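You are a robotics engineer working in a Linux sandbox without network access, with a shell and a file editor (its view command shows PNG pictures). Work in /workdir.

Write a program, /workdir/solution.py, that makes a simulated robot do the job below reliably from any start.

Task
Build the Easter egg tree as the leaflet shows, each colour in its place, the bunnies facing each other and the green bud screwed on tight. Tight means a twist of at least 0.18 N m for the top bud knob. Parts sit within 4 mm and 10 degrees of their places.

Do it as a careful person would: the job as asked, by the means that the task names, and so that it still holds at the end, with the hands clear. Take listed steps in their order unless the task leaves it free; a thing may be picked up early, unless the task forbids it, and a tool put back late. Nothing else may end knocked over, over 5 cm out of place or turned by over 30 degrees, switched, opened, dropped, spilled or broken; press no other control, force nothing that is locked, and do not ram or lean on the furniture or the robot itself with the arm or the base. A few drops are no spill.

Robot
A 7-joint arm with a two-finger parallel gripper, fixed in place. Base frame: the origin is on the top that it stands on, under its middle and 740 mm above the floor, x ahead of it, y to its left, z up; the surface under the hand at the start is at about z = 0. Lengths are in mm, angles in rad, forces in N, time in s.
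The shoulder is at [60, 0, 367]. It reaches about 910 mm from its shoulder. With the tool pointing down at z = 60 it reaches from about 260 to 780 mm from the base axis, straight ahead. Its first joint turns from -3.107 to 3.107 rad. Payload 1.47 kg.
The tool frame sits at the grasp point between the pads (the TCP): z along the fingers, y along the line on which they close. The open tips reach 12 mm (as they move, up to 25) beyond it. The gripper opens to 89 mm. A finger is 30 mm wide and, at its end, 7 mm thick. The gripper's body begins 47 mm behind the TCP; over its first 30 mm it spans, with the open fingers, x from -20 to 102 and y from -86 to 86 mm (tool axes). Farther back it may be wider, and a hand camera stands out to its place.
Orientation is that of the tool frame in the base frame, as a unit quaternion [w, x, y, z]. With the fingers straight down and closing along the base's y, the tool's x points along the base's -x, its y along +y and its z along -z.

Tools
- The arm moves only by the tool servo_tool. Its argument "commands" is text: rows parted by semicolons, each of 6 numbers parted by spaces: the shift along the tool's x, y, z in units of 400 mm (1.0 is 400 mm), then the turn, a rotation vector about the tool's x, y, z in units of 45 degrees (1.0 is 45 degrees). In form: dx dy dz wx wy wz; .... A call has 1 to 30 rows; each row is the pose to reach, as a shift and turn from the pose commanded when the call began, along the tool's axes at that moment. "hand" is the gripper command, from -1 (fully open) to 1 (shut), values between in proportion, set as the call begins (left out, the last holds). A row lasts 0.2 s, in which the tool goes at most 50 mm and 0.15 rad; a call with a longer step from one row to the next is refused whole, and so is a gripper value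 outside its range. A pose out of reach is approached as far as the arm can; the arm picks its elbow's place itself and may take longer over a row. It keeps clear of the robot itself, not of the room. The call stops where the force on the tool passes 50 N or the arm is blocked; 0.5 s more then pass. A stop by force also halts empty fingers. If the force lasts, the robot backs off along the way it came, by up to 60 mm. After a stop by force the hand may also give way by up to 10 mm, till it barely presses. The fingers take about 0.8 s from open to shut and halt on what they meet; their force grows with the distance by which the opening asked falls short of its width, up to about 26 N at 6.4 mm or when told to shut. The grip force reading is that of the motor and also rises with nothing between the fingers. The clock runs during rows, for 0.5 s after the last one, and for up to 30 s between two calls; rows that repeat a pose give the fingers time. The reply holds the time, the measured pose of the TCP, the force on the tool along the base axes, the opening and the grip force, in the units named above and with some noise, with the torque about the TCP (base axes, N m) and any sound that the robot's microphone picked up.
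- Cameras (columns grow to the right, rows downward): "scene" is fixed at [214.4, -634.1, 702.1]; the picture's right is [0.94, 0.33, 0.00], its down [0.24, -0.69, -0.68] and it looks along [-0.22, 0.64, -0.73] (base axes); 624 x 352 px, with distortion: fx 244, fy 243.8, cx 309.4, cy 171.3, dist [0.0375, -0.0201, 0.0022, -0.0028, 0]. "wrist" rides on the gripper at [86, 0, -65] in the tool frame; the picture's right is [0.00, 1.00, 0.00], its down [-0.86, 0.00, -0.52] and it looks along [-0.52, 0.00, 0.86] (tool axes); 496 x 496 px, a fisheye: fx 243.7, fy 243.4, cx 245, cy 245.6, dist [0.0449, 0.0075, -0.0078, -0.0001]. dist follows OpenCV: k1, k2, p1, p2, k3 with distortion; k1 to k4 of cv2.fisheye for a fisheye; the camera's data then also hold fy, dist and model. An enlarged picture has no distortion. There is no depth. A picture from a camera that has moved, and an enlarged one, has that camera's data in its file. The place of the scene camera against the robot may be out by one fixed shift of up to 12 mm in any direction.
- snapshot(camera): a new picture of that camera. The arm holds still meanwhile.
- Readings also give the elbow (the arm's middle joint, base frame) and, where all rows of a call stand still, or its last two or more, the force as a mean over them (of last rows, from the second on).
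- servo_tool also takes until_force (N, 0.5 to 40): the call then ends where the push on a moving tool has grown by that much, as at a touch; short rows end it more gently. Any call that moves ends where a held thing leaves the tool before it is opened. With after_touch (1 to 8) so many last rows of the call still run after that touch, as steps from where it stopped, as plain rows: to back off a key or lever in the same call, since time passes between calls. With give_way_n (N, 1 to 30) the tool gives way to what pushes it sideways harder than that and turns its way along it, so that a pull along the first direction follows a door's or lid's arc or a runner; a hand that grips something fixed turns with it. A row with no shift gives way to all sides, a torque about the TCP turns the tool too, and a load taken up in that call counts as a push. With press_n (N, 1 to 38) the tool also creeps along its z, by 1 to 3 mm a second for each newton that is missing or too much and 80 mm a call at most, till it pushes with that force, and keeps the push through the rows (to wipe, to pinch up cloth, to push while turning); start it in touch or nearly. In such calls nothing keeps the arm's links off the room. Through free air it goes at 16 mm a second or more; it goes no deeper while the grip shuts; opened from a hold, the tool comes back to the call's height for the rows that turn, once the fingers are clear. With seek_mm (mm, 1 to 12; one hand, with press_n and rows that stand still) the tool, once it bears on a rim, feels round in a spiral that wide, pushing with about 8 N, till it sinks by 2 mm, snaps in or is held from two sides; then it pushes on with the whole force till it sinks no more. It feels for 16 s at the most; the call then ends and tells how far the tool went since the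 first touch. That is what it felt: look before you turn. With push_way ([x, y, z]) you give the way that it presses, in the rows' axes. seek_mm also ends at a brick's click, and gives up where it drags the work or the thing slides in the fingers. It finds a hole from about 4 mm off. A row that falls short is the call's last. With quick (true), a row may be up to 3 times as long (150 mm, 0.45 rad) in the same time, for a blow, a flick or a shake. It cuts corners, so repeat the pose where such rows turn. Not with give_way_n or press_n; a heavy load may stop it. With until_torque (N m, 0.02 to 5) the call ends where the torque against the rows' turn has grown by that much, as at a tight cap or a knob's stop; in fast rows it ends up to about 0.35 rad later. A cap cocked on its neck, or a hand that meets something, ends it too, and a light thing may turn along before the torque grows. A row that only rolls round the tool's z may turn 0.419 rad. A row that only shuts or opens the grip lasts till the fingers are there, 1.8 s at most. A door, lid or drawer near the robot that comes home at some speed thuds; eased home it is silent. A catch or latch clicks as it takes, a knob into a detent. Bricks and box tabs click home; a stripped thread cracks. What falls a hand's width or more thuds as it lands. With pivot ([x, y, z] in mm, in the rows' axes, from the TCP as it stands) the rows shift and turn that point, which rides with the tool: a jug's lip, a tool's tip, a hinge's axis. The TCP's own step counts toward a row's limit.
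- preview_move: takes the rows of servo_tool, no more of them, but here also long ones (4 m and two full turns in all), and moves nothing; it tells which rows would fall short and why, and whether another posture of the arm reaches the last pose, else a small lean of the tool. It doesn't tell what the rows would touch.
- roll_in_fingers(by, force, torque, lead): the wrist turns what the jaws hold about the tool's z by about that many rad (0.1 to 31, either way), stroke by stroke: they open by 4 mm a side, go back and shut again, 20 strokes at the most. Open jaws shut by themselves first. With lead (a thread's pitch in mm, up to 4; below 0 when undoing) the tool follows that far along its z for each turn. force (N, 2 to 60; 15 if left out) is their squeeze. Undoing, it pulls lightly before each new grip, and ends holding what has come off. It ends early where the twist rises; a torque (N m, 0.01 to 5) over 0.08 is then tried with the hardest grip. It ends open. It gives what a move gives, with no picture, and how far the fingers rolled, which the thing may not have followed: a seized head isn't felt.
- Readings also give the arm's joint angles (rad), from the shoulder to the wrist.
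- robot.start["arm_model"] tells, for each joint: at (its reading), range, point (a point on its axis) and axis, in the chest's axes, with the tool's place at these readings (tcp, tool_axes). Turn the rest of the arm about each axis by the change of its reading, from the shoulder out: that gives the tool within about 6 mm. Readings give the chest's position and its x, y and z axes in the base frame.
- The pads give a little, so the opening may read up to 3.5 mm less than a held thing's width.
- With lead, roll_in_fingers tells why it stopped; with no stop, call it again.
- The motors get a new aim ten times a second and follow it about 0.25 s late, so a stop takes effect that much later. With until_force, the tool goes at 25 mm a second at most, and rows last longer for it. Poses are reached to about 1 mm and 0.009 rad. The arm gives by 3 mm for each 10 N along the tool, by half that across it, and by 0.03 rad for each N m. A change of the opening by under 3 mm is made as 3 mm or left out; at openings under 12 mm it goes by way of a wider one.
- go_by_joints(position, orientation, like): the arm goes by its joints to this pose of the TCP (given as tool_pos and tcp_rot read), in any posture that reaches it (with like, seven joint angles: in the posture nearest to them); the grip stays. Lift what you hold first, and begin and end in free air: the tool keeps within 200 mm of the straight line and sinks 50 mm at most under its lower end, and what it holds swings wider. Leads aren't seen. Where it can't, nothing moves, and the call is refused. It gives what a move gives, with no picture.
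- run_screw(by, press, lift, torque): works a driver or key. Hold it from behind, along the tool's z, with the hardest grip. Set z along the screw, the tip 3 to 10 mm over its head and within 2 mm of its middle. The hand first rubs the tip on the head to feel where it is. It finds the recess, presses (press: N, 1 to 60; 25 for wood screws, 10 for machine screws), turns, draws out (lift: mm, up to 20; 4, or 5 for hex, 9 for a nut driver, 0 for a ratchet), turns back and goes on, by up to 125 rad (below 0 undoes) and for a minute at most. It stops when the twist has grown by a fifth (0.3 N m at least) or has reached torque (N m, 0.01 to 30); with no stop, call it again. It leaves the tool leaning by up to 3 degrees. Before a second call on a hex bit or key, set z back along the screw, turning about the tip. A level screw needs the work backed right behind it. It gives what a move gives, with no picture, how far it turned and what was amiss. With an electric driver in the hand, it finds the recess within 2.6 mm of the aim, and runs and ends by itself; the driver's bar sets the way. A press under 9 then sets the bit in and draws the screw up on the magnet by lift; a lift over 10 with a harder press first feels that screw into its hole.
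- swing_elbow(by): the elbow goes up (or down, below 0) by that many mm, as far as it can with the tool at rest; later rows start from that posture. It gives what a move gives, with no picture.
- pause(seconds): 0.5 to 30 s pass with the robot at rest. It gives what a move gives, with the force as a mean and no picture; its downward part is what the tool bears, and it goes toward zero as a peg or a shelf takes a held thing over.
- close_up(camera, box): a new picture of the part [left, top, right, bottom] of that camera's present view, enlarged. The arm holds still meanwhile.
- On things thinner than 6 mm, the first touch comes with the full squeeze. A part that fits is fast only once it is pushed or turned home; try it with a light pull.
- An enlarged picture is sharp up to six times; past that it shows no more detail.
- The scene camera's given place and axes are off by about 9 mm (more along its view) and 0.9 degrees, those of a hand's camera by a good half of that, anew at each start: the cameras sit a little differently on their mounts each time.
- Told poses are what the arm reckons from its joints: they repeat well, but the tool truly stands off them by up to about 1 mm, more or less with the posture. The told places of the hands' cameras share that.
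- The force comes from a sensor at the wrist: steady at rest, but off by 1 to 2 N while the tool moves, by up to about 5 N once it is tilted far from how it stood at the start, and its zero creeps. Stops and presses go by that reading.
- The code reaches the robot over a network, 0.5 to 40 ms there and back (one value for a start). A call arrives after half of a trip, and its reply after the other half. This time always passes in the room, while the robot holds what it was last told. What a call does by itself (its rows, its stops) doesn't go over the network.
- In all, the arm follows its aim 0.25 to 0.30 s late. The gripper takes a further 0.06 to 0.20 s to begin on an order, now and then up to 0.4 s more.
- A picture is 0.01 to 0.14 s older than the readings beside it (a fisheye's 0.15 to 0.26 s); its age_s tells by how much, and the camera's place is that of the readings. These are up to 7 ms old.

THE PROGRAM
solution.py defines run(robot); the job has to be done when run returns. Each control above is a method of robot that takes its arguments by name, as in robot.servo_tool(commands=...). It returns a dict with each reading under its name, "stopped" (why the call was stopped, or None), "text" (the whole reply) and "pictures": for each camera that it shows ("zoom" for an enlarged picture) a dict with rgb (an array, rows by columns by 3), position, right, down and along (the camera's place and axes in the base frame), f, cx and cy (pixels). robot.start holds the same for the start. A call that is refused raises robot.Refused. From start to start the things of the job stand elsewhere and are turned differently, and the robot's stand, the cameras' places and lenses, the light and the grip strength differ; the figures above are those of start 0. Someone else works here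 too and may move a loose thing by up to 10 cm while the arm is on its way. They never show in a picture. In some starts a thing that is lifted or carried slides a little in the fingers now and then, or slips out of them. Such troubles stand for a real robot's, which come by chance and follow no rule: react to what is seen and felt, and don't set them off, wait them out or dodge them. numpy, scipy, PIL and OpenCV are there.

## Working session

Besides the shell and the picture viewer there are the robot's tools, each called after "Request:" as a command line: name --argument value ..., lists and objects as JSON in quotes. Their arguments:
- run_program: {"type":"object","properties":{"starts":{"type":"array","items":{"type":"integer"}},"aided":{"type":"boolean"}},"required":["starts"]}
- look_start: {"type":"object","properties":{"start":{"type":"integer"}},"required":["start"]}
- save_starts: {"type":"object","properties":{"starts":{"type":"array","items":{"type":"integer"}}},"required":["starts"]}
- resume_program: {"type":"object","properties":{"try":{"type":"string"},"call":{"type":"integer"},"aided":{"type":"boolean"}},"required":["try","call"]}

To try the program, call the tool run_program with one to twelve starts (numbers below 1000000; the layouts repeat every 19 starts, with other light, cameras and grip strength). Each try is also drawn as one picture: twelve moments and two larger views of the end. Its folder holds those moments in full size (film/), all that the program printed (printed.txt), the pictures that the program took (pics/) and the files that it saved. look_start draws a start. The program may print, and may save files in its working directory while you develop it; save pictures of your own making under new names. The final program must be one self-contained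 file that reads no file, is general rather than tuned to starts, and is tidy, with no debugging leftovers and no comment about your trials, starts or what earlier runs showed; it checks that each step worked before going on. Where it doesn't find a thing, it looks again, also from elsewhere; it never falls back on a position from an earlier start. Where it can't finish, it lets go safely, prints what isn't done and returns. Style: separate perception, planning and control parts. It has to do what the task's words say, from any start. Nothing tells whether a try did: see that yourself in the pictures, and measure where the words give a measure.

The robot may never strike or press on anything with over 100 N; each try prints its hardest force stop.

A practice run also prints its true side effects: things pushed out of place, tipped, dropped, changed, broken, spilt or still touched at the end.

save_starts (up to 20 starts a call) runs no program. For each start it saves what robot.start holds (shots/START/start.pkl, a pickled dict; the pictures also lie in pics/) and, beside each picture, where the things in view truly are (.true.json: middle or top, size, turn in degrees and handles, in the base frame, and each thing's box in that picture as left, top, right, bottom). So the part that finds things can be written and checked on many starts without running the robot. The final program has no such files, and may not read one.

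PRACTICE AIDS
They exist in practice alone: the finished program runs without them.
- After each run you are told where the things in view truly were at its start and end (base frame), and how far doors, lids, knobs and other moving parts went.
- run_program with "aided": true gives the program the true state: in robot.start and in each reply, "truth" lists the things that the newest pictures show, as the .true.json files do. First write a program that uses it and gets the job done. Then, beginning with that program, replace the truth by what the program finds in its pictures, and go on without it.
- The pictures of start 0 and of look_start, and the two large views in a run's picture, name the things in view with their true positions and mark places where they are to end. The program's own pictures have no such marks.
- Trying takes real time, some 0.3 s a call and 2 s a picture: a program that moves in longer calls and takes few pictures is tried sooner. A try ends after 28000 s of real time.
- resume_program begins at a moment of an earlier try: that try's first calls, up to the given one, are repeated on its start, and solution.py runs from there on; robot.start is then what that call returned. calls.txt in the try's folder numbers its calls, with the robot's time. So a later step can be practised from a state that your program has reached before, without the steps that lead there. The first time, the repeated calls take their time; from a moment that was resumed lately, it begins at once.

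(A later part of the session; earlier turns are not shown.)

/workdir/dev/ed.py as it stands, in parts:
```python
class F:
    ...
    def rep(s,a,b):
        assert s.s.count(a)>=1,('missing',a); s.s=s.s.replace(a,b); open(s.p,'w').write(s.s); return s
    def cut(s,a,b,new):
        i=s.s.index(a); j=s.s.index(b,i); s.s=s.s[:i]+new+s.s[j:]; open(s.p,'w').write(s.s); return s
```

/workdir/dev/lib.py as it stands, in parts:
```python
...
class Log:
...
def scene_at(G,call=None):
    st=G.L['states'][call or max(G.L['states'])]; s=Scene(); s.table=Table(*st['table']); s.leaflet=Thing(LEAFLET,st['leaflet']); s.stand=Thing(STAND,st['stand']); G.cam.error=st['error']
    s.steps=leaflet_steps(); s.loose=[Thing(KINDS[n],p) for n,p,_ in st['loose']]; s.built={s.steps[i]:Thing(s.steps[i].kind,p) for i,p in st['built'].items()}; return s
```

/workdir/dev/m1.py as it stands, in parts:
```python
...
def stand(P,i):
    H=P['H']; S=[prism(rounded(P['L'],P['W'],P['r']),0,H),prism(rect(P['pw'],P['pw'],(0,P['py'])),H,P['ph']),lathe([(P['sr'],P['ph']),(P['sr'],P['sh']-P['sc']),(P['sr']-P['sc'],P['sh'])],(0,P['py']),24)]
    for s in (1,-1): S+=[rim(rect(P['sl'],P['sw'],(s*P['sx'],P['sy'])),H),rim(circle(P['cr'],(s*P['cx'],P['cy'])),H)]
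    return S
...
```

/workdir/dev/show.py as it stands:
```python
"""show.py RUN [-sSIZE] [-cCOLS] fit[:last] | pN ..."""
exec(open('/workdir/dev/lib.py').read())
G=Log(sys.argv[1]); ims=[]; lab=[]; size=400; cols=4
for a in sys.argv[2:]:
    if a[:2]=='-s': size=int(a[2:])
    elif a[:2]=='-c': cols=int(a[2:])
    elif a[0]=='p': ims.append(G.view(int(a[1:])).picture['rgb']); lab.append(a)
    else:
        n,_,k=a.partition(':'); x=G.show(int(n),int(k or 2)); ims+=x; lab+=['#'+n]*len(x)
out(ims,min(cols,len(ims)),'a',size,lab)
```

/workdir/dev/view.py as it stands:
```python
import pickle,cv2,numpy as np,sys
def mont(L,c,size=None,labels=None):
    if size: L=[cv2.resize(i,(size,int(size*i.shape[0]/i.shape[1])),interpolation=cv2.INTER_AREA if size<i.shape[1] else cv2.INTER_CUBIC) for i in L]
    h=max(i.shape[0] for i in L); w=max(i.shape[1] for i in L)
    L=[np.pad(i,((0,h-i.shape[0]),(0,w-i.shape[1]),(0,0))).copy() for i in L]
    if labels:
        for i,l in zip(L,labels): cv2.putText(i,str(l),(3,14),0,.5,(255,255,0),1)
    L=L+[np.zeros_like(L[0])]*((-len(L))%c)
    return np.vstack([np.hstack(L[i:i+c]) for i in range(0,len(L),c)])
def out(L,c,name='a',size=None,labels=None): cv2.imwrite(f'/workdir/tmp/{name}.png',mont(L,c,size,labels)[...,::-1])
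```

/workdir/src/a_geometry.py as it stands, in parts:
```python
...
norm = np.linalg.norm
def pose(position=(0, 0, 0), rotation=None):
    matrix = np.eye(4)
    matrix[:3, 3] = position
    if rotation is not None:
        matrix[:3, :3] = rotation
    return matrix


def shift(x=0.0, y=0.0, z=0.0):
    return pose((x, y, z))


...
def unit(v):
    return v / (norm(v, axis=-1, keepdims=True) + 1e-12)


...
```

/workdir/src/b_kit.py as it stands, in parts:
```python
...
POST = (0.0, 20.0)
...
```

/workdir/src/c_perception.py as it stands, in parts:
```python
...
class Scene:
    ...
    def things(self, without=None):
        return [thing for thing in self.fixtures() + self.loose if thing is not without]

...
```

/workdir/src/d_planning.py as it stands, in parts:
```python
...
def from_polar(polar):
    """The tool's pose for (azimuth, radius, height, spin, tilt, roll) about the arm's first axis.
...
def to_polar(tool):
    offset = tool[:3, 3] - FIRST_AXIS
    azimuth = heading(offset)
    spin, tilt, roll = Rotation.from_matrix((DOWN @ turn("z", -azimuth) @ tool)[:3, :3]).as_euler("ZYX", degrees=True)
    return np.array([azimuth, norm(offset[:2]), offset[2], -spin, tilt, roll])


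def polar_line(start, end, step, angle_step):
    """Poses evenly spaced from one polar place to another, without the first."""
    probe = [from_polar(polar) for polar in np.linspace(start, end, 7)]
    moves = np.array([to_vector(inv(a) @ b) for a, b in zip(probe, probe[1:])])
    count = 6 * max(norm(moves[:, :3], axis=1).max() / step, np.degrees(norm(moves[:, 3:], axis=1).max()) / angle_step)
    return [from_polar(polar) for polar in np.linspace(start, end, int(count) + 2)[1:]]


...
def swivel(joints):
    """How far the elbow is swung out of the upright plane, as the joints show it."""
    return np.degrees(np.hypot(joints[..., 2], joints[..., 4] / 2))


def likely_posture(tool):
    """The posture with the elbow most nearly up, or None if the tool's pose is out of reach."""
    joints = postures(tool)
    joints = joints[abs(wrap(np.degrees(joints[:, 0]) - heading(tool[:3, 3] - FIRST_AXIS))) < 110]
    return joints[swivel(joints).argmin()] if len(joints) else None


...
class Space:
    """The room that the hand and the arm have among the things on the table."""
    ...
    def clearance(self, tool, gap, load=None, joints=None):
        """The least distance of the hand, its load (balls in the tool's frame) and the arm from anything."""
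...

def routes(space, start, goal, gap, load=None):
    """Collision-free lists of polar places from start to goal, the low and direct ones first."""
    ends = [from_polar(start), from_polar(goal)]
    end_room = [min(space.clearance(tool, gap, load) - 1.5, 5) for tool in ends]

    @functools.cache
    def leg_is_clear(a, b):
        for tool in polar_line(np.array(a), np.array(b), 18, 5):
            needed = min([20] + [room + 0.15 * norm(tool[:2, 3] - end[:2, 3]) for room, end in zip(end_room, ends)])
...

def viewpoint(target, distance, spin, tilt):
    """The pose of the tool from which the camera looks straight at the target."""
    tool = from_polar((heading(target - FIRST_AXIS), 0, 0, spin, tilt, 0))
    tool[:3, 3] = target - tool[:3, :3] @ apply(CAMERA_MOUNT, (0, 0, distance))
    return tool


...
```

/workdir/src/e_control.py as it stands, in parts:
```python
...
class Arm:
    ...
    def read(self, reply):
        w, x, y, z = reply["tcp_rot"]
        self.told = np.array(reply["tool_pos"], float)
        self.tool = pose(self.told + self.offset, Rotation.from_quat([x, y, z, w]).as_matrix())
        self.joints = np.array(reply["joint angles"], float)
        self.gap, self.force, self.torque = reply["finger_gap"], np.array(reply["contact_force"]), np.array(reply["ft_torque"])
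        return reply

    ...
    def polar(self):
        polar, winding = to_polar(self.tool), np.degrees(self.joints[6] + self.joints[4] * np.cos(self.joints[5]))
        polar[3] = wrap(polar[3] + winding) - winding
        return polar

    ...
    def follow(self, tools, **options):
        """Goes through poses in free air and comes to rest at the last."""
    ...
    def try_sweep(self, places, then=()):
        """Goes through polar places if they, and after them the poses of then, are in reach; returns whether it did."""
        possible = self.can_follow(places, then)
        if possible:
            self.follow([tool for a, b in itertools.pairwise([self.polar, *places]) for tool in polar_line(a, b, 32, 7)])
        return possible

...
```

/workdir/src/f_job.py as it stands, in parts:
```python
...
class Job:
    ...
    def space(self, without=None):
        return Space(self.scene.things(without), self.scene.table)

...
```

```bash
cd /workdir && cat dev/suffix.py dev/make.py dev/lib.py dev/n; cat dev/ed.py; dev/n 031 | head -40
```

```text
# ---- DEV LOGGING (not in the final file)
import pickle, time, traceback, os, sys
np.set_printoptions(precision=1, suppress=True, linewidth=170)
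LOG = dict(calls=[], pics=[], fits=[], notes=[], states={})
def _vec(T): v = to_vector(T); v[3:] = np.degrees(v[3:]); return v
def note(*a):
    LOG['notes'].append('[%d] ' % len(LOG['calls']) + ' '.join(str(x) for x in a))
USUAL = ('clock', 'tool_pos', 'tcp_rot', 'contact_force', 'ft_torque', 'finger_gap', 'grip_force', 'joint', 'elbow', 'chest', 'mean force', 'stopped', 'fingers rolled', 'strokes')
class Recorder:
    def __init__(s, robot): s.r = robot; s.start = robot.start; s.Refused = robot.Refused
    def __getattr__(s, name):
        def call(**kw):
            t = time.time(); reply = getattr(s.r, name)(**kw)
            for k, p in reply.get('pictures', {}).items():
                p['index'] = len(LOG['pics']); LOG['pics'].append({**p, 'rgb': cv2.imencode('.png', p['rgb'])[1].tobytes(), 'call': len(LOG['calls']) + 1})
            LOG['calls'].append((name, kw, {k: v for k, v in reply.items() if k != 'pictures'}, time.time() - t))
            if name not in ('snapshot', 'close_up', 'preview_move'):
                odd = [l for l in reply['text'].split('\n') if not l.startswith(USUAL)]
                if odd: note('ODD', odd)
            return reply
        return call
_fit = fit
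def _th(t): return (t.kind.name, t.pose.copy(), t.in_hand)
def fit(guesses, views, around=(), reaches=(4, 2, 1, 0.6), mount_spread=None):
    e0 = views[0].camera.error if views else None
    _fit(guesses, views, around, reaches, mount_spread)
    who = sys._getframe(1).f_code.co_name
    LOG['fits'].append(dict(who=who, call=len(LOG['calls']), views=[(v.picture['index'], v.gap) for v in views], around=[_th(t) for t in [*around, *(views[-1].hand[1:] if views else [])] if all(t is not g.thing for g in guesses)],
        reaches=reaches, e0=e0, error=views[0].camera.error, wood=views[0].camera.wood,
        guesses=[dict(thing=_th(g.thing), first=g.first, frame=g.frame, spread=g.spread, support=g.support(), views=g.views and [v.picture['index'] for v in g.views]) for g in guesses]))
    g = guesses[-1]
    if sys._getframe(2).f_code.co_name not in ('find_loose', 'confirm') and who != 'find_loose':
        d = _vec(inv(g.frame) @ g.thing.pose @ inv(g.first) @ g.frame); wide = who == 'track_held' and len(reaches) > 2
        note(' #%d' % (len(LOG['fits']) - 1), who, g.thing.kind.name, d, 's%.2f' % g.support(), '!' * bool(not wide and who not in ('find_fixtures', 'calibrate') and (g.support() < 0.7 or norm(d[:3]) > (4.5 if who == 'locate' else 2.5))))
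_presence = presence
def presence(view, thing, others):
    r = _presence(view, thing, others)
    if r is not None: note(' #p%d presence' % view.picture['index'], thing.kind.name, '%.2f' % r, '')
    return r
def _wrap(cls, name, after=None):
    f = getattr(cls, name)
    def g(self, *a, **k):
        try: r = f(self, *a, **k)
        except Trouble as e:
            if not getattr(e, 'noted', 0): e.noted = 1; note('TROUBLE in', name, e)
            raise
        if after: after(self, r, *a, **k)
        return r
    setattr(cls, name, g)
def _state(job):
    s = job.scene
    return dict(table=(s.table.frame, s.table.half), leaflet=s.leaflet.pose, stand=s.stand.pose, loose=[_th(t) for t in s.loose], built={job.steps.index(k): t.pose for k, t in s.built.items()},
                error=job.arm.camera.error, wood=job.arm.camera.wood, offset=job.arm.offset, held=job.arm.held and _th(job.arm.held), grip_gap=job.arm.grip_gap, tight=job.bud_is_tight)
def _keep(job, *a, **k): LOG['states'][len(LOG['calls'])] = _state(job)
KINDS = {k.name: k for k in [s.kind for s in leaflet_steps()] + [STAND, LEAFLET, ROBOT_BASE]}
def restore(job, st):
    s = job.scene; s.table = Table(*st['table']); s.leaflet = Thing(LEAFLET, st['leaflet']); s.stand = Thing(STAND, st['stand'])
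    s.loose = [Thing(KINDS[n], p) for n, p, _ in st['loose']]; s.built = {job.steps[i]: Thing(job.steps[i].kind, p) for i, p in st['built'].items()}
    job.arm.camera.error, job.arm.camera.wood, job.arm.camera.calibrated = st['error'], st['wood'], True; job.bud_is_tight = st.get('tight', False)
    if st.get('held'): job.arm.held, job.arm.grip_gap = Thing(KINDS[st['held'][0]], st['held'][1], True), st['grip_gap']
def _chosen(job, t, *a, **k):
    if t: note('plan', t.part.kind.name, '' if t.part.upright else 'LYING', 'c%.1f' % t.cost, 'hold', t.hold.point, np.round(to_polar(t.start @ t.grasp)[:5]).astype(int), np.round(to_polar(t.goal @ t.grasp)[:5]).astype(int), '!' * bool(t.cost > 12))
    else: note('plan none of', len(a[0]))
_wrap(Job, 'choose', _chosen)
_wrap(Job, 'look_round', lambda j, r: (note('LOOKED mount', _vec(j.arm.camera.error), 'found', len(j.scene.loose), 'of', len(j.missing()), [t.kind.name for t in j.scene.loose if not t.upright]), _keep(j)))
_wrap(Job, 'build', lambda j, r, s: (note('BUILT', s.kind.name, ''), _keep(j)))
_wrap(Job, 'take', lambda j, r, t: note('taken gap', j.arm.gap, ''))
_wrap(Job, 'work')
_wrap(Job, 'inspect')
_wrap(Job, 'put_down', lambda j, r, g: (note('PUT DOWN', j.scene.loose[-1].kind.name), _keep(j)))
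_wrap(Arm, 'feel', lambda a, r, way, steps, force, **k: note('feel', force, r, a.tool[:3, 3], a.force, '!' * (force > 5)))
_wrap(Arm, 'twist', lambda a, r: note('twist %.3f' % r, 'grip', max(c[2].get('grip_force', 0) for c in LOG['calls'][-5:])))
_wrap(Job, 'insert', lambda j, r, s: note('home', (inv(j.scene.seat(s)) @ j.arm.tool @ j.arm.held.pose)[:3, 3], ''))
_wrap(Arm, 'command', lambda a, r, name, **k: name != 'servo_tool' and note(name, r, a.told, LOG['calls'][-1][2].get('fingers rolled', ''), '' if name == 'go_by_joints' else '.'))
_track_held = Scene.track_held
def _track(held, views, play):
    first = held.pose; r = _track_held(held, views, play); d = _vec(held.pose @ inv(first)); m = norm(apply(held.pose, held.kind.centre) - apply(first, held.kind.centre))
    if m > 1.2 or norm(d[3:]) > 2: note('SLID', held.kind.name, '%.1f mm %.1f deg s%.2f' % (m, norm(d[3:]), r))
    return r
Scene.track_held = staticmethod(_track)
if RESUME:
    _look = Job.look_round
    def _first(j): restore(j, RESUME); _keep(j); Job.look_round = _look
    Job.look_round = _first
def run(robot):
    t0 = time.time(); job = None
    try:
        job = Job(Recorder(robot)); DEV_HOOK(job)
    except Exception as e:
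        note('EXC', traceback.format_exc()[-700:] if not isinstance(e, Trouble) else e); print(LOG['notes'][-1])
    try: _keep(job)
    except Exception: pass
    print('%d calls %d pics %.0fs (robot %.0fs)' % (len(LOG['calls']), len(LOG['pics']), time.time() - t0, sum(c[3] for c in LOG['calls'])))
    pickle.dump(LOG, open('log.pkl', 'wb')); open('notes.txt', 'w').write('\n'.join(LOG['notes']) + '\n')
"""make.py [final] | [resume RUN CALL] [hook FILE]"""
import glob,sys,pickle,numpy as np
a=sys.argv[1:]; s=''.join(open(f).read() for f in sorted(glob.glob('/workdir/src/[a-f]_*.py')))
if 'final' not in a:
    res='None'
    if 'resume' in a:
        i=a.index('resume'); L=pickle.load(open(glob.glob(f'/workdir/runs/{a[i+1]}*/log.pkl')[0],'rb')); print(sorted(L['states']))
        res='__import__("pickle").loads(%r)'%pickle.dumps(L['states'][int(a[i+2])])
    s+='\nRESUME = '+res+'\nDEV_HOOK = lambda job: job.run()\n'+open('/workdir/dev/suffix.py').read()
    if 'hook' in a: s+=open(a[a.index('hook')+1]).read()
compile(s,'solution.py','exec'); open('/workdir/solution.py','w').write(s)
import glob,pickle,sys,time
sys.path.insert(0,'/workdir/dev')
for f in sorted(glob.glob('/workdir/src/[a-f]_*.py')): exec(compile(open(f).read(),f,'exec'))
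from view import out
np.set_printoptions(precision=2,suppress=True,linewidth=170)
PAL=np.array([[200,170,120],[255,140,0],[110,50,20],[230,100,60],[255,0,0],[255,255,255],[120,200,100],[0,110,0],[60,120,255],[150,60,220],[255,130,190],[255,255,0],[0,0,0]],float)
def classes(v): return (v.shares(v.image)@PAL).astype(np.uint8)
def load(r): return pickle.load(open(glob.glob(f'/workdir/runs/{r}*/log.pkl')[0],'rb'))
def draw(v,things,around=()):
    im=v.picture['rgb'].copy()
    for t in things:
        o=[a for a in around if a is not t]+([] if t.kind.name=='fingers' else [Thing(fingers_kind(v.gap),UPRIGHT,True)])
        for pc,X,u,n in outline_samples(v,t,o,5):
            for p in u: cv2.circle(im,tuple((p*16).astype(int)),10,(0,255,255),-1,cv2.LINE_AA,4)
    return im
def vec(T): v=to_vector(T); v[3:]=np.degrees(v[3:]); return v
KINDS={k.name:k for k in [s.kind for s in leaflet_steps()]+[STAND,LEAFLET,ROBOT_BASE]}
class Log:
    def __init__(s,r):
        s.L=load(r); s.cam=Camera(); s.cache={}; s.fits=s.L['fits']; s.calls=s.L['calls']; s.cam.wood=s.fits[-1]['wood']; s.cam.error=s.fits[-1]['error']
    def gap(s,i):
        for n,k,r,t in s.calls[:s.L['pics'][i]['call']][::-1]:
            if 'finger_gap' in r: return r['finger_gap']
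        return 88.9
    def view(s,i):
        if i not in s.cache:
            p=dict(s.L['pics'][i]); p['rgb']=cv2.imdecode(np.frombuffer(p['rgb'],np.uint8),1); s.cache[i]=View(s.cam,p,s.gap(i))
        return s.cache[i]
    def thing(s,t,gap=None): return Thing(fingers_kind(gap) if t[0]=='fingers' else KINDS[t[0]],t[1].copy(),t[2])
    def show(s,n,last=2):
        f=s.fits[n]; s.cam.error=f['error']; around=[s.thing(t) for t in f['around']]
        return [draw(s.view(i),[s.thing(g['thing'],gap) for g in f['guesses'] if not g['views'] or i in g['views']],around) for i,gap in f['views'][-last:]]
def scene_at(G,call=None):
    st=G.L['states'][call or max(G.L['states'])]; s=Scene(); s.table=Table(*st['table']); s.leaflet=Thing(LEAFLET,st['leaflet']); s.stand=Thing(STAND,st['stand']); G.cam.error=st['error']
    s.steps=leaflet_steps(); s.loose=[Thing(KINDS[n],p) for n,p,_ in st['loose']]; s.built={s.steps[i]:Thing(s.steps[i].kind,p) for i,p in st['built'].items()}; return s
#!/bin/bash
# short notes of runs: only flagged lines
for f in /workdir/runs/$1*/notes.txt; do echo "== $f" | sed 's#/workdir/runs/##;s#/notes.txt##'; grep -v ' $' $f | cut -c1-260; done
class F:
    def __init__(s,c):
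        import glob; s.p=glob.glob(f'/workdir/src/{c}_*.py')[0]; s.s=open(s.p).read()
    def rep(s,a,b):
        assert s.s.count(a)>=1,('missing',a); s.s=s.s.replace(a,b); open(s.p,'w').write(s.s); return s
    def cut(s,a,b,new):
        i=s.s.index(a); j=s.s.index(b,i); s.s=s.s[:i]+new+s.s[j:]; open(s.p,'w').write(s.s); return s
== 031_start1
[77] LOOKED mount [ 0.5  6.4 -5.3 -0.3  0.4  0.4] found 19 of 19 ['bud']
[102]  #58 track_held tulip [ 0. -0.  0. -0. -0.  0.] s0.40 !
[102] SLID tulip 1.4 mm 6.0 deg s0.79
[150] TROUBLE in choose there is no way up
[150] TROUBLE in look_round there is no way up
[150] TROUBLE in look_round there is no way up
[150] TROUBLE in look_round there is no way up
[150] TROUBLE in look_round there is no way up
[150] TROUBLE in look_round there is no way up
[150] TROUBLE in look_round there is no way up
[150] TROUBLE in look_round there is no way up
```

```bash
cd /workdir && tail -32 runs/031_start1/notes.txt | cut -c1-200; cat > tmp/d1.py <<'E'
exec(open('/workdir/dev/lib.py').read())
G=Log('031'); print(sorted(G.L['states'])); s=scene_at(G,150); sp=Space(s.things(),s.table)
r=[c[2] for c in G.calls if 'tool_pos' in c[2]][-1]; w,x,y,z=r['tcp_rot']; T=pose(r['tool_pos'],Rotation.from_quat([x,y,z,w]).as_matrix()); P=to_polar(T); print(P,r['joint angles'],r['finger_gap'])
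print('lp',likely_posture(T), sp.clearance(T,r['finger_gap']), sp.clearance(T,r['finger_gap'],None,likely_posture(T)))
for h in (380,330,290,200):
  for rad in (345,400,450):
    Q=P.copy(); Q[1]=rad; Q[2]=h; t=from_polar(Q); j=likely_posture(t); print(h,rad,j, j is not None and sp.clearance(t,42,None,j))
E
python3 tmp/d1.py
```

```text
[111] feel 3 True [290.2 -62.6  50.6] [-0.1  0.   0. ] 
[111] home [-0.1 -0.1  1. ] 
[115]  #p46 presence tulip 0.87 
[115]  #p47 presence tulip 0.91 
[115]  #64 sits tulip [-0.2  0.1  0.8  0.6  0.2 -0. ] s0.96 
[115] BUILT tulip 
[119] plan tulip  c8.5 hold (0, 0, 23.7) [-35 375  36   5   0] [-36 200  50 -15   0] 
[124]  #65 locate tulip [ 0.2 -1.8 -0.4  0.   0.1  0. ] s0.86 
[130]  #66 locate tulip [-0.2  0.1  0.   0.   0.1 -0. ] s0.86 
[133]  #67 track_held tulip [ 0.1  0.1  0.1  0.1 -0.3 -0. ] s0.87 
[133]  #68 track_held tulip [ 0.1  0.1  0.1  0.1 -0.5 -0. ] s0.86 
[133] taken gap 32.0 
[138]  #69 track_held tulip [-0. -0. -0. -0.  0.  0.] s0.90 
[138]  #70 track_held tulip [ 0.2 -0.1 -0.5 -0.1  0.2  0. ] s0.90 
[138]  #71 track_stand stand [-0.6 -0.  -0.  -0.1  0.   0.1] s0.94 
[141]  #72 track_held tulip [-0. -0. -0. -0.  0.  0.] s0.93 
[141]  #73 track_held tulip [ 0.2 -0.1 -0.3 -0.1  0.2  0.1] s0.91 
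[141]  #74 track_stand stand [ 0.1  0.2 -0.1 -0.1  0.  -0. ] s0.92 
[146] feel 3 True [ 222.5 -117.7   51.1] [-0.2  0.4  1.5] 
[146] home [0.1 0.2 1. ] 
[150]  #p56 presence tulip 0.89 
[150]  #p57 presence tulip 0.92 
[150]  #75 sits tulip [-0.3  0.3  0.6  0.   0.1  0. ] s0.96 
[150] BUILT tulip 
[150] TROUBLE in choose there is no way up
[150] TROUBLE in look_round there is no way up
[150] TROUBLE in look_round there is no way up
[150] TROUBLE in look_round there is no way up
[150] TROUBLE in look_round there is no way up
[150] TROUBLE in look_round there is no way up
[150] TROUBLE in look_round there is no way up
[150] TROUBLE in look_round there is no way up
[77, 115, 150]
[-35.65 199.73  97.3  -15.69  -0.06  -0.41] [-0.112, -0.279, -0.822, 3.136, -0.826, 0.29, 0.785] 42.5
lp [-1.12 -0.28  0.82  3.14  0.79  0.28 -0.2 ] 11.274207323384134 11.274207323384134
380 345 [-0.56 -0.45 -0.05  2.32 -0.03  1.28  0.3 ] 53.54071428614145
380 400 [-0.52 -0.26 -0.09  2.16 -0.03  1.25  0.3 ] 55.0
380 450 [-0.35 -0.09 -0.26  1.99 -0.03  1.25  0.3 ] 55.0
330 345 [-0.57 -0.42 -0.05  2.44 -0.03  1.13  0.3 ] 55.0
330 400 [-0.52 -0.23 -0.09  2.27 -0.03  1.1   0.3 ] 55.0
330 450 [-0.27 -0.07 -0.34  2.1  -0.03  1.11  0.3 ] 55.0
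290 345 [-0.57 -0.38 -0.05  2.53 -0.03  1.    0.3 ] 55.0
290 400 [-0.51 -0.19 -0.1   2.35 -0.03  0.98  0.3 ] 55.0
290 450 [ 0.14 -0.03 -0.76  2.18 -0.03  0.99  0.3 ] 55.0
200 345 [-0.56 -0.2  -0.06  2.66 -0.03  0.68  0.3 ] 55.0
200 400 [-0.06 -0.03 -0.56  2.47 -0.03  0.7   0.3 ] 55.0
200 450 [-0.74  0.13  0.12  2.29 -0.03  0.73  0.3 ] 55.0
```

```bash
cd /workdir && cat >> tmp/d1.py <<'E'
print(s.stand.pose, to_polar(s.stand.pose@shift(*POST,0)))
for d in range(0,300,20):
  row=[]
  for dr in (0,20,40,60,100):
    Q=P.copy(); Q[2]+=d; Q[1]+=dr; t=from_polar(Q); j=likely_posture(t); row.append('None' if j is None else '%.0f/%.0f'%(sp.clearance(t,42,None,j),swivel(j)))
  print(d,row)
for c in G.calls[133:137]: print(c[0], c[2].get('tool_pos'), c[2].get('joint angles'), c[1].get('commands','')[:0])
E
python3 tmp/d1.py | tail -26
```

```text
200 345 [-0.56 -0.2  -0.06  2.66 -0.03  0.68  0.3 ] 55.0
200 400 [-0.06 -0.03 -0.56  2.47 -0.03  0.7   0.3 ] 55.0
200 450 [-0.74  0.13  0.12  2.29 -0.03  0.73  0.3 ] 55.0
[[  -0.78    0.63    0.    277.1 ]
 [  -0.63   -0.78   -0.01 -116.55]
 [  -0.     -0.01    1.     -0.75]
 [   0.      0.      0.      1.  ]] [ -29.92  264.94   -0.86 -111.27   -0.14  179.68]
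0 ['11/52', '-5/1', '-8/1', '-8/1', '-4/1']
20 ['15/52', '1/1', '-8/1', '-8/1', '2/4']
40 ['23/52', '5/1', '-8/1', '-8/2', '15/3']
60 ['-8/40', '11/1', '-7/2', '-8/2', '19/2']
80 ['-34/2', '-4/2', '-5/2', '-8/2', '19/2']
100 ['-48/2', '-22/2', '-2/2', '-6/2', '19/2']
120 ['-56/1', '-35/2', '-10/2', '0/2', '22/2']
140 ['-59/1', '-43/2', '-21/2', '3/2', '31/2']
160 ['-61/1', '-48/1', '-29/2', '-7/2', '38/2']
180 ['-62/1', '-51/1', '-34/2', '-14/2', '30/2']
200 ['-62/1', '-53/1', '-38/2', '-19/2', '23/2']
220 ['-62/1', '-54/1', '-40/1', '-22/2', '17/2']
240 ['-62/1', '-54/1', '-41/1', '-24/2', '14/2']
260 ['-61/1', '-53/1', '-41/1', '-25/2', '11/2']
280 ['-60/1', '-52/1', '-40/1', '-25/2', '10/2']
preview_move None None 
servo_tool [221.0, -117.7, 88.9] [-0.229, -0.18, -0.672, 3.147, -0.691, 0.173, 0.684] 
servo_tool [221.5, -117.9, 88.0] [-0.248, -0.166, -0.649, 3.145, -0.717, 0.162, 0.723] 
snapshot None None 
```

```bash
cd /workdir && python3 dev/show.py 031 -s450 p56 p57; ls runs/031_start1 runs/031_start1/film
```

```text
runs/031_start1:
calls.txt
film
film.png
log.pkl
notes.txt
pics
printed.txt
solution.py

runs/031_start1/film:
00_0s.png
01_13s.png
02_26s.png
03_43s.png
04_59s.png
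05_91s.png
06_97s.png
07_112s.png
08_126s.png
09_140s.png
10_158s.png
11_173s.png
```

View /workdir/runs/031_start1/film.png

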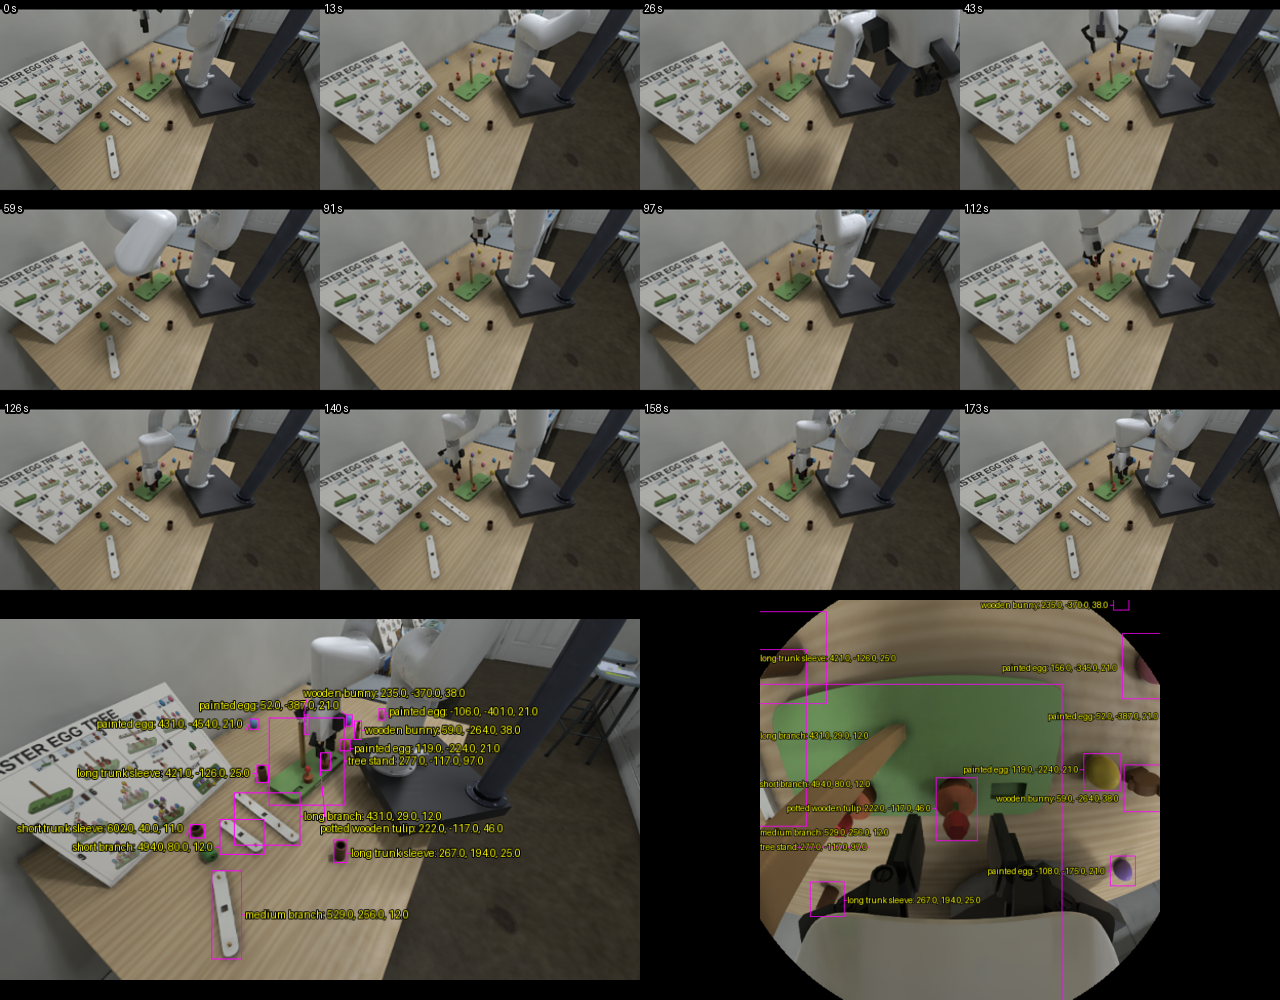

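```bash
cd /workdir && cat dev/t_plan.py dev/truth.py; nproc; ls runs
```

```text
exec(open('/workdir/dev/lib.py').read())
from truth import things as truth
KN={'long branch':LONG_BRANCH,'medium branch':MEDIUM_BRANCH,'short branch':SHORT_BRANCH,'long trunk sleeve':LONG_SLEEVE,'short trunk sleeve':SHORT_SLEEVE,'painted egg':EGGS['blue'],'wooden bunny':WHITE_BUNNY,'potted wooden tulip':TULIP,'tree stand':STAND}
for s in map(int,sys.argv[1:]):
    T=[Thing(KN[t['name']],shift(*t['centre'][:2])@turn('z',t['yaw'])) for t in truth(s)]; st=[t for t in T if t.kind is STAND][0]; T.remove(st)
    table=Table(shift(300,100),np.array([800,900])); built=[]; o=[]; t0=time.time()
    for step in leaflet_steps():
        k=EGGS['blue'] if 'egg' in step.kind.name else step.kind; c=[t for t in T if t.kind is k]; part=c[0] if c else Thing(k,shift(60,-620))
        if c: T.remove(part)
        seat=st.pose@step.seat; post=norm(step.seat[:2,3]-POST)<1
        tr=transfers(Space(T+built+[st],table),part,same_poses(k,seat),STUD_TOP+25-seat[2,3] if post else 45,k is BUD)
        if tr:
            x=tr[0]; a,b=to_polar(x.start@x.grasp),to_polar(x.goal@x.grasp); o.append('%s:%.1f t%.0f%s'%(step.kind.name[0]+step.kind.name.split()[-1][:2],x.cost,b[4],' d%d'%x.hold.point[0] if k.period else ''))
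        else: o.append(step.kind.name+' NONE')
        built.append(Thing(k,seat))
    print(s,'%.0fs'%(time.time()-t0),', '.join(o))
import json,pickle,numpy as np
def things(s):
    out=[]
    for c in ('scene','wrist'):
        for t in json.load(open(f'/workdir/shots/{s}/pics/000_{c}.true.json'))['things']:
            if not any(t['name']==o['name'] and t['centre']==o['centre'] for o in out): out.append(t)
    return sorted(out,key=lambda t:t['name'])
if __name__=='__main__':
    for s in range(19):
        st=pickle.load(open(f'/workdir/shots/{s}/start.pkl','rb'))
        print('==',s,st['tool_pos'],st['tcp_rot'],st['chest position'],st['pictures']['scene']['position'],st['pictures']['scene']['f'],st['pictures']['wrist']['f'],st['pictures']['wrist']['rgb'].shape)
        d={}
        for t in things(s): d.setdefault(t['name'],[]).append((int(t['centre'][0]),int(t['centre'][1]),int(t['yaw'])))
        print('   ',d)
    sz={}
    for s in range(19):
        for t in things(s): sz.setdefault(t['name'],set()).add(tuple(t['size']+t['foot_top_z']))
    print(sz)
2
002_start1
003_start3
004_start8
005_start3
006_start8
007_start8
008_start5
009_start0
009_start1
009_start12
009_start17
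009_start4
009_start7
010_start17
011_start0
011_start1
011_start12
011_start4
012_start8
013_start7
014_start0
015_start0
016_start0
017_start0
018_start0
019_start0
020_start0
021_start0
022_start0
023_start0
024_start0
025_start0
026_start0
027_start0
028_start0
029_start1
030_start1
031_start1
```

```bash
cd /workdir && cat > tmp/e.py <<'E'
exec(open('/workdir/dev/ed.py').read())
F('d').cut('def routes(space','def viewpoint(','''def explore(start, goal, is_clear):
    """A free way between two hemmed-in polar places, or None: random trees grow from both till they meet."""
    chance, scale = np.random.default_rng(0), np.array([5, 1, 1, 1.2, 2.5, 2.5])
    trees = [[[start]], [[goal]]]

    def nearest(tree, place):
        return tree[norm((np.array([path[-1] for path in tree]) - place) * scale, axis=1).argmin()]

    for attempt in range(3000):
        side = attempt % 2
        aim = trees[side][0][0] + chance.normal(0, [40, 120, 150, 50, 20, 0]) * chance.uniform(0.3, 1.3)
        aim[3] = np.clip(aim[3], -170, 170)
        path = nearest(trees[side], aim)
        path = path + [path[-1] + unit((aim - path[-1]) * scale) / scale * chance.uniform(15, 50)]
        if is_clear(*path[-2:]):
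            trees[side].append(path)
            other = nearest(trees[1 - side], path[-1])
            if is_clear(path[-1], other[-1]):
                ahead, places = (path + other[::-1])[::1 - 2 * side], []
                while len(ahead) > 1:
                    ahead = ahead[next((i for i in range(len(ahead) - 1, 1, -1) if is_clear(ahead[0], ahead[i])), 1):]
                    places.append(ahead[0])
                return places
    return None


def routes(space, start, goal, gap, load=None):
    """Collision-free lists of polar places from start to goal, the plain and roomy ones first."""
    ends = [from_polar(start), from_polar(goal)]
    end_room = [min(space.clearance(tool, gap, load, likely_posture(tool)) - 1.5, 5) for tool in ends]

    @functools.cache
    def room_along(a, b, plenty):
        for tool in polar_line(np.array(a), np.array(b), 14, 4):
            needed = min([plenty] + [room + plenty / 130 * norm(tool[:2, 3] - end[:2, 3]) for room, end in zip(end_room, ends)])
            joints = likely_posture(tool)
            if joints is None or space.clearance(tool, gap, load, joints) < needed:
                return False
        return True

    def is_clear(a, b, plenty=20):
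        return room_along(tuple(a), tuple(b), plenty)

    def raised(polar, height, radii=(0, 1e3)):
        return np.r_[polar[0], np.clip(polar[1], *radii), max(polar[2], height), polar[3:]]

    if likely_posture(ends[1]) is None:
        return
    if is_clear(start, goal):
        yield [goal]
    for height, radii, lift in itertools.product(
            (110, 170, 240, 300, 360, 420), ((240, 650), (330, 450), (340, 350), (430, 450)), (1e3, 40)):
        up, down = ([end, raised(end, min(height, end[2] + lift)), raised(end, height, radii)] for end in (start, goal))
        legs = [(a, b) for a, b in itertools.pairwise(up + down[::-1]) if abs(b - a).max() > 0.01]
        if all(is_clear(*leg) for leg in legs):
            yield [b for _, b in legs]
    for plenty in (18, 12, 7):
        places = explore(start, goal, functools.partial(is_clear, plenty=plenty))
        if places:
            yield places


''')
E
python3 tmp/e.py; cat > tmp/d2.py <<'E'
exec(open('/workdir/dev/lib.py').read())
G=Log('031'); s=scene_at(G,150); sp=Space(s.things(),s.table)
r=[c[2] for c in G.calls if 'tool_pos' in c[2]][-1]; w,x,y,z=r['tcp_rot']; T=pose(r['tool_pos'],Rotation.from_quat([x,y,z,w]).as_matrix()); P=to_polar(T)
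Q=P.copy(); Q[1]=345;Q[2]=380; t0=time.time()
for r in routes(sp,P,Q,42.5): print(time.time()-t0); print(np.array(r))
E
python3 tmp/d2.py
```

```text
0.3990955352783203
[[-30.12 202.23 134.38 -16.94  -3.89  -0.41]
 [-26.09 330.75 384.69 -24.65  -4.89  -0.41]
 [-35.65 345.   380.   -15.69  -0.06  -0.41]]
0.7333438396453857
[[-30.12 202.23 134.38 -16.94  -3.89  -0.41]
 [-26.09 330.75 384.69 -24.65  -4.89  -0.41]
 [-35.65 345.   380.   -15.69  -0.06  -0.41]]
0.8743228912353516
[[-30.12 202.23 134.38 -16.94  -3.89  -0.41]
 [-30.97 346.46 365.55 -21.66  -1.24  -0.41]
 [-35.65 345.   380.   -15.69  -0.06  -0.41]]
```

```bash
cd /workdir && cat > tmp/e.py <<'E'
exec(open('/workdir/dev/ed.py').read())
F('e').rep('''            self.follow([tool for a, b in itertools.pairwise([self.polar, *places]) for tool in polar_line(a, b, 32, 7)])
''','''            legs = [polar_line(a, b, 32, 7) for a, b in itertools.pairwise([self.polar, *places])]
            self.follow([tool for leg in legs for tool in leg + leg[-1:]])
''')
E
python3 tmp/e.py; python3 dev/make.py resume 031 150; tail -3 runs/031_start1/calls.txt
```

```text
[77, 115, 150]
148 173.1 s servo_tool
149 173.1 s snapshot
150 173.2 s close_up
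```

Request:
resume_program --try "031_start1" --call 150

```text
start 1: the program ran to its end; ended at 1170 s after 1107 calls; force stops 0; side effects: none; picture: runs/032_start1/film.png
truly, at the start (base frame, mm): tree stand middle [277.0, -117.0, 97.0], turned -141.0 degrees; short trunk sleeve middle [602.0, 40.0, 11.0], turned -49.0 degrees; long branch middle [431.0, 29.0, 12.0], turned -55.0 degrees; painted egg middle [-106.0, -401.0, 21.0], turned -71.0 degrees; painted egg middle [156.0, -345.0, 21.0], turned 44.0 degrees; painted egg middle [52.0, -387.0, 21.0], turned 47.0 degrees; painted egg middle [431.0, -454.0, 21.0], turned 109.0 degrees; long trunk sleeve middle [267.0, 194.0, 25.0], turned -43.0 degrees; medium branch middle [529.0, 256.0, 12.0], turned -80.0 degrees; painted egg middle [129.0, -571.0, 21.0], turned 62.0 degrees; painted egg middle [119.0, -224.0, 21.0], turned 82.0 degrees; long trunk sleeve middle [421.0, -126.0, 25.0], turned 14.0 degrees; short branch middle [494.0, 80.0, 12.0], turned -51.0 degrees; painted egg middle [207.0, -516.0, 21.0], turned 30.0 degrees; wooden bunny middle [235.0, -370.0, 38.0], turned -158.0 degrees; potted wooden tulip middle [366.0, -218.0, 31.0], turned -151.0 degrees
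truly, at the end (base frame, mm): tree stand middle [277.0, -117.0, 97.0], turned -141.0 degrees; short trunk sleeve middle [289.0, -133.0, 34.0], turned 170.0 degrees; long branch middle [290.0, -132.0, 57.0], turned 39.0 degrees; painted egg middle [244.0, -169.0, 80.0], turned -138.0 degrees; painted egg middle [336.0, -94.0, 75.0], turned 143.0 degrees; painted egg middle [373.0, -63.0, 73.0], turned 147.0 degrees; painted egg middle [431.0, -454.0, 21.0], turned 109.0 degrees; long trunk sleeve middle [267.0, 194.0, 25.0], turned -43.0 degrees; medium branch middle [529.0, 256.0, 12.0], turned -80.0 degrees; painted egg middle [129.0, -571.0, 21.0], turned 62.0 degrees; painted egg middle [119.0, -224.0, 21.0], turned 82.0 degrees; long trunk sleeve middle [421.0, -126.0, 25.0], turned 14.0 degrees; short branch middle [494.0, 80.0, 12.0], turned -51.0 degrees; painted egg middle [207.0, -516.0, 21.0], turned 30.0 degrees; wooden bunny middle [326.0, -33.0, 53.0], turned -141.0 degrees; potted wooden tulip middle [222.0, -117.0, 46.0], turned -173.0 degrees
Setback: the blue egg does not sit at its place.
Setback: no blue egg can be taken.
Setback: no short sleeve is to be seen.
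Setback: no short sleeve is to be seen.
Setback: no short sleeve is to be seen.
Setback: no short sleeve is to be seen.
Setback: no short sleeve is to be seen.
Setback: no short sleeve is to be seen.
Not done: short sleeve, blue egg, long sleeve, medium branch, yellow egg, yellow egg, long sleeve, short branch, bud, purple egg, purple egg, tightening the bud
1107 calls 462 pics 817s (robot 497s)
```

```bash
cd /workdir; dev/n 032; grep -n -B28 -A3 'does not sit' runs/032_start1/notes.txt | cut -c1-170
```

```text
== 032_start1
[46] plan none of 6
[73] PUT DOWN brown bunny
[92]  #19 track_held brown bunny [-0.1  0.3 -0.   0.8  0.1  0.1] s0.48 !
[92] SLID brown bunny 1.6 mm 0.6 deg s0.76
[132]  #32 track_held short sleeve [ 0. -0. -0. -0.  0.  0.] s0.70 !
[173]  #43 track_held long branch [ 0. -0.  0. -0.  0.  0.] s0.43 !
[173] SLID long branch 1.9 mm 2.0 deg s0.65
[292]  #90 track_branch long branch [ 0.7 -0.9  0.4  0.1  2.4 -1.4] s0.64 !
[292]  #91 sits blue egg [ 3.   2.  -7.6 -3.1  3.1  0. ] s0.99 !
[292] TROUBLE in build the blue egg does not sit at its place
[343] LOOKED mount [ 0.5  6.4 -5.3 -0.3  0.4  0.4] found 9 of 10 ['bud']
[371] plan none of 54
[399] plan none of 54
[427] plan none of 54
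[455] plan none of 54
[483] plan none of 54
[483] TROUBLE in build no blue egg can be taken
[583] LOOKED mount [ 0.5  6.4 -5.3 -0.3  0.4  0.4] found 9 of 11 ['bud', 'purple egg']
[583] TROUBLE in build no short sleeve is to be seen
[693] LOOKED mount [ 0.5  6.4 -5.3 -0.3  0.4  0.4] found 10 of 11 ['bud']
[693] TROUBLE in build no short sleeve is to be seen
[794] LOOKED mount [ 0.5  6.4 -5.3 -0.3  0.4  0.4] found 10 of 11 ['bud']
[794] TROUBLE in build no short sleeve is to be seen
[894] LOOKED mount [ 0.5  6.4 -5.3 -0.3  0.4  0.4] found 10 of 11 ['bud', 'purple egg']
[894] TROUBLE in build no short sleeve is to be seen
[995] LOOKED mount [ 0.5  6.4 -5.3 -0.3  0.4  0.4] found 10 of 11 ['bud']
[995] TROUBLE in build no short sleeve is to be seen
[1105] LOOKED mount [ 0.5  6.4 -5.3 -0.3  0.4  0.4] found 10 of 11 ['bud']
[1105] TROUBLE in build no short sleeve is to be seen
122-[248]  #75 track_branch long branch [-0.1  0.   0.4  0.   0.  -0. ] s1.00 
123-[252] feel 3 True [ 242.5 -174.    87. ] [ 0.1 -0.6  0.6] 
124-[252] home [ 0.4  0.9 -1.8] 
125-[256]  #76 track_branch long branch [-0.1 -0.  -0.4 -0.8  1.3  0.4] s1.00 
126-[256]  #p66 presence pink egg 1.00 
127-[256]  #p67 presence pink egg 1.00 
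128-[256]  #77 sits pink egg [-0.4  0.2  1.1 -0.2 -1.1  0. ] s0.98 
129-[256] BUILT pink egg 
130-[260] plan blue egg  c1.4 hold (0, 0, 16.5) [-91 389  30   1 -12] [-11 321  88  22 -12] 
131-[265]  #78 locate blue egg [-1.4 -1.   1.  -0.  -0.   0. ] s1.00 
132-[270]  #79 locate blue egg [ 0.1 -0.  -0.2  0.   0.   0. ] s1.00 
133-[273]  #80 track_held blue egg [ 0.2  0.1 -0.2 -0.1 -0.6  0. ] s0.98 
134-[273]  #81 track_held blue egg [-0.1  0.1 -0.  -0.1 -1.7  0. ] s0.96 
135-[273] taken gap 32.0 
136-[279]  #82 track_held blue egg [-0. -0. -0.  0.  0.  0.] s0.98 
137-[279]  #83 track_held blue egg [-0.  -0.1 -0.   0.2  0.2 -0. ] s0.97 
138-[279]  #84 track_stand stand [ 0.8  0.5 -0.2 -0.   0.  -0. ] s0.79 
139-[279]  #85 track_branch long branch [ 0.4  0.1  0.2  0.3 -0.7  0.1] s0.97 
140-[282]  #86 track_held blue egg [ 0. -0.  0. -0. -0.  0.] s1.00 
141-[282]  #87 track_held blue egg [ 0.  -0.  -0.  -0.2 -0.   0.1] s0.99 
142-[282]  #88 track_stand stand [-0.2  0.2  0.  -0.  -0.   0.1] s0.83 
143-[282]  #89 track_branch long branch [ 0.  -0.1  0.2  0.3 -0.  -0. ] s0.96 
144-[288] feel 3 False [375.4 -62.   83.9] [ 1.1 -0.5  0.9] 
145-[288] home [-0.5  0.8 -2.8] 
146-[292]  #90 track_branch long branch [ 0.7 -0.9  0.4  0.1  2.4 -1.4] s0.64 !
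147-[292]  #p76 presence blue egg 0.84 
148-[292]  #p77 presence blue egg 0.84 
149-[292]  #91 sits blue egg [ 3.   2.  -7.6 -3.1  3.1  0. ] s0.99 !
150:[292] TROUBLE in build the blue egg does not sit at its place
151-[343]  #92 track_stand stand [-1.1 -0.7 -0.7  0.  -0.  -0.1] s0.82 
152-[343]  #93 track_branch long branch [-0.4  1.  -0.2  1.4 -4.1  0.1] s0.97 
153-[343]  #p78 presence tulip 0.87 
```

```bash
cd /workdir && python3 dev/show.py 032 -s420 -c3 fit90:2 fit91:2 fit89:2; sed -n 150,200p runs/032_start1/notes.txt | grep -v presence | cut -c1-150 | head -30
```

```text
[292] TROUBLE in build the blue egg does not sit at its place
[343]  #92 track_stand stand [-1.1 -0.7 -0.7  0.  -0.  -0.1] s0.82 
[343]  #93 track_branch long branch [-0.4  1.  -0.2  1.4 -4.1  0.1] s0.97 
[343]  #94 sits tulip [-0.4 -0.2 -0.1  0.8  0.1 -0. ] s0.87 
[343]  #95 sits tulip [-0.6 -0.2  0.4  0.8 -0.3  0. ] s0.85 
[343]  #96 sits white bunny [ 0.1  0.6  0.6 -0.3 -0.1  0.2] s0.75 
[343]  #97 sits brown bunny [-0.9 -0.8  0.5  0.2 -0.1 -0.4] s0.74 Traceback (most recent call last):
  File "/workdir/dev/show.py", line 9, in <module>
    n,_,k=a.partition(':'); x=G.show(int(n),int(k or 2)); ims+=x; lab+=['#'+n]*len(x)
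                                     ~~~^^^
ValueError: invalid literal for int() with base 10: 'fit90'
```

View /workdir/tmp/a.png

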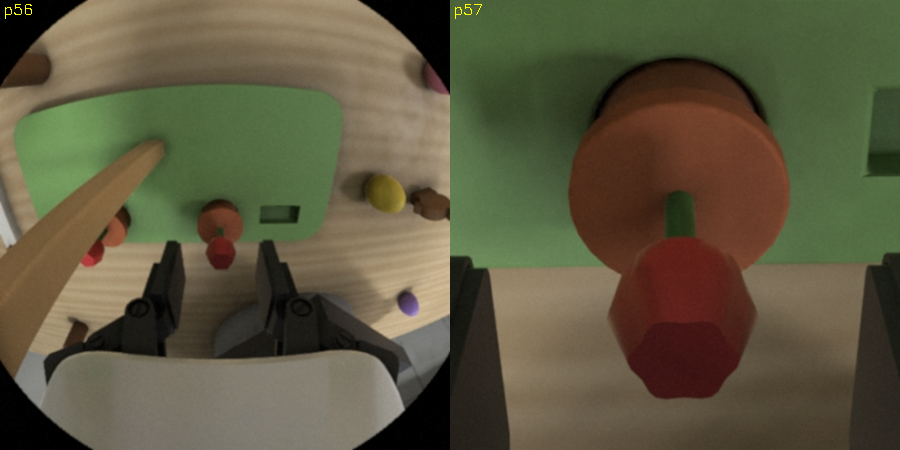

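```bash
cd /workdir && python3 dev/show.py 032 -s400 -c3 90:2 91:1 89:2 p81
```

```text
(no output)
```

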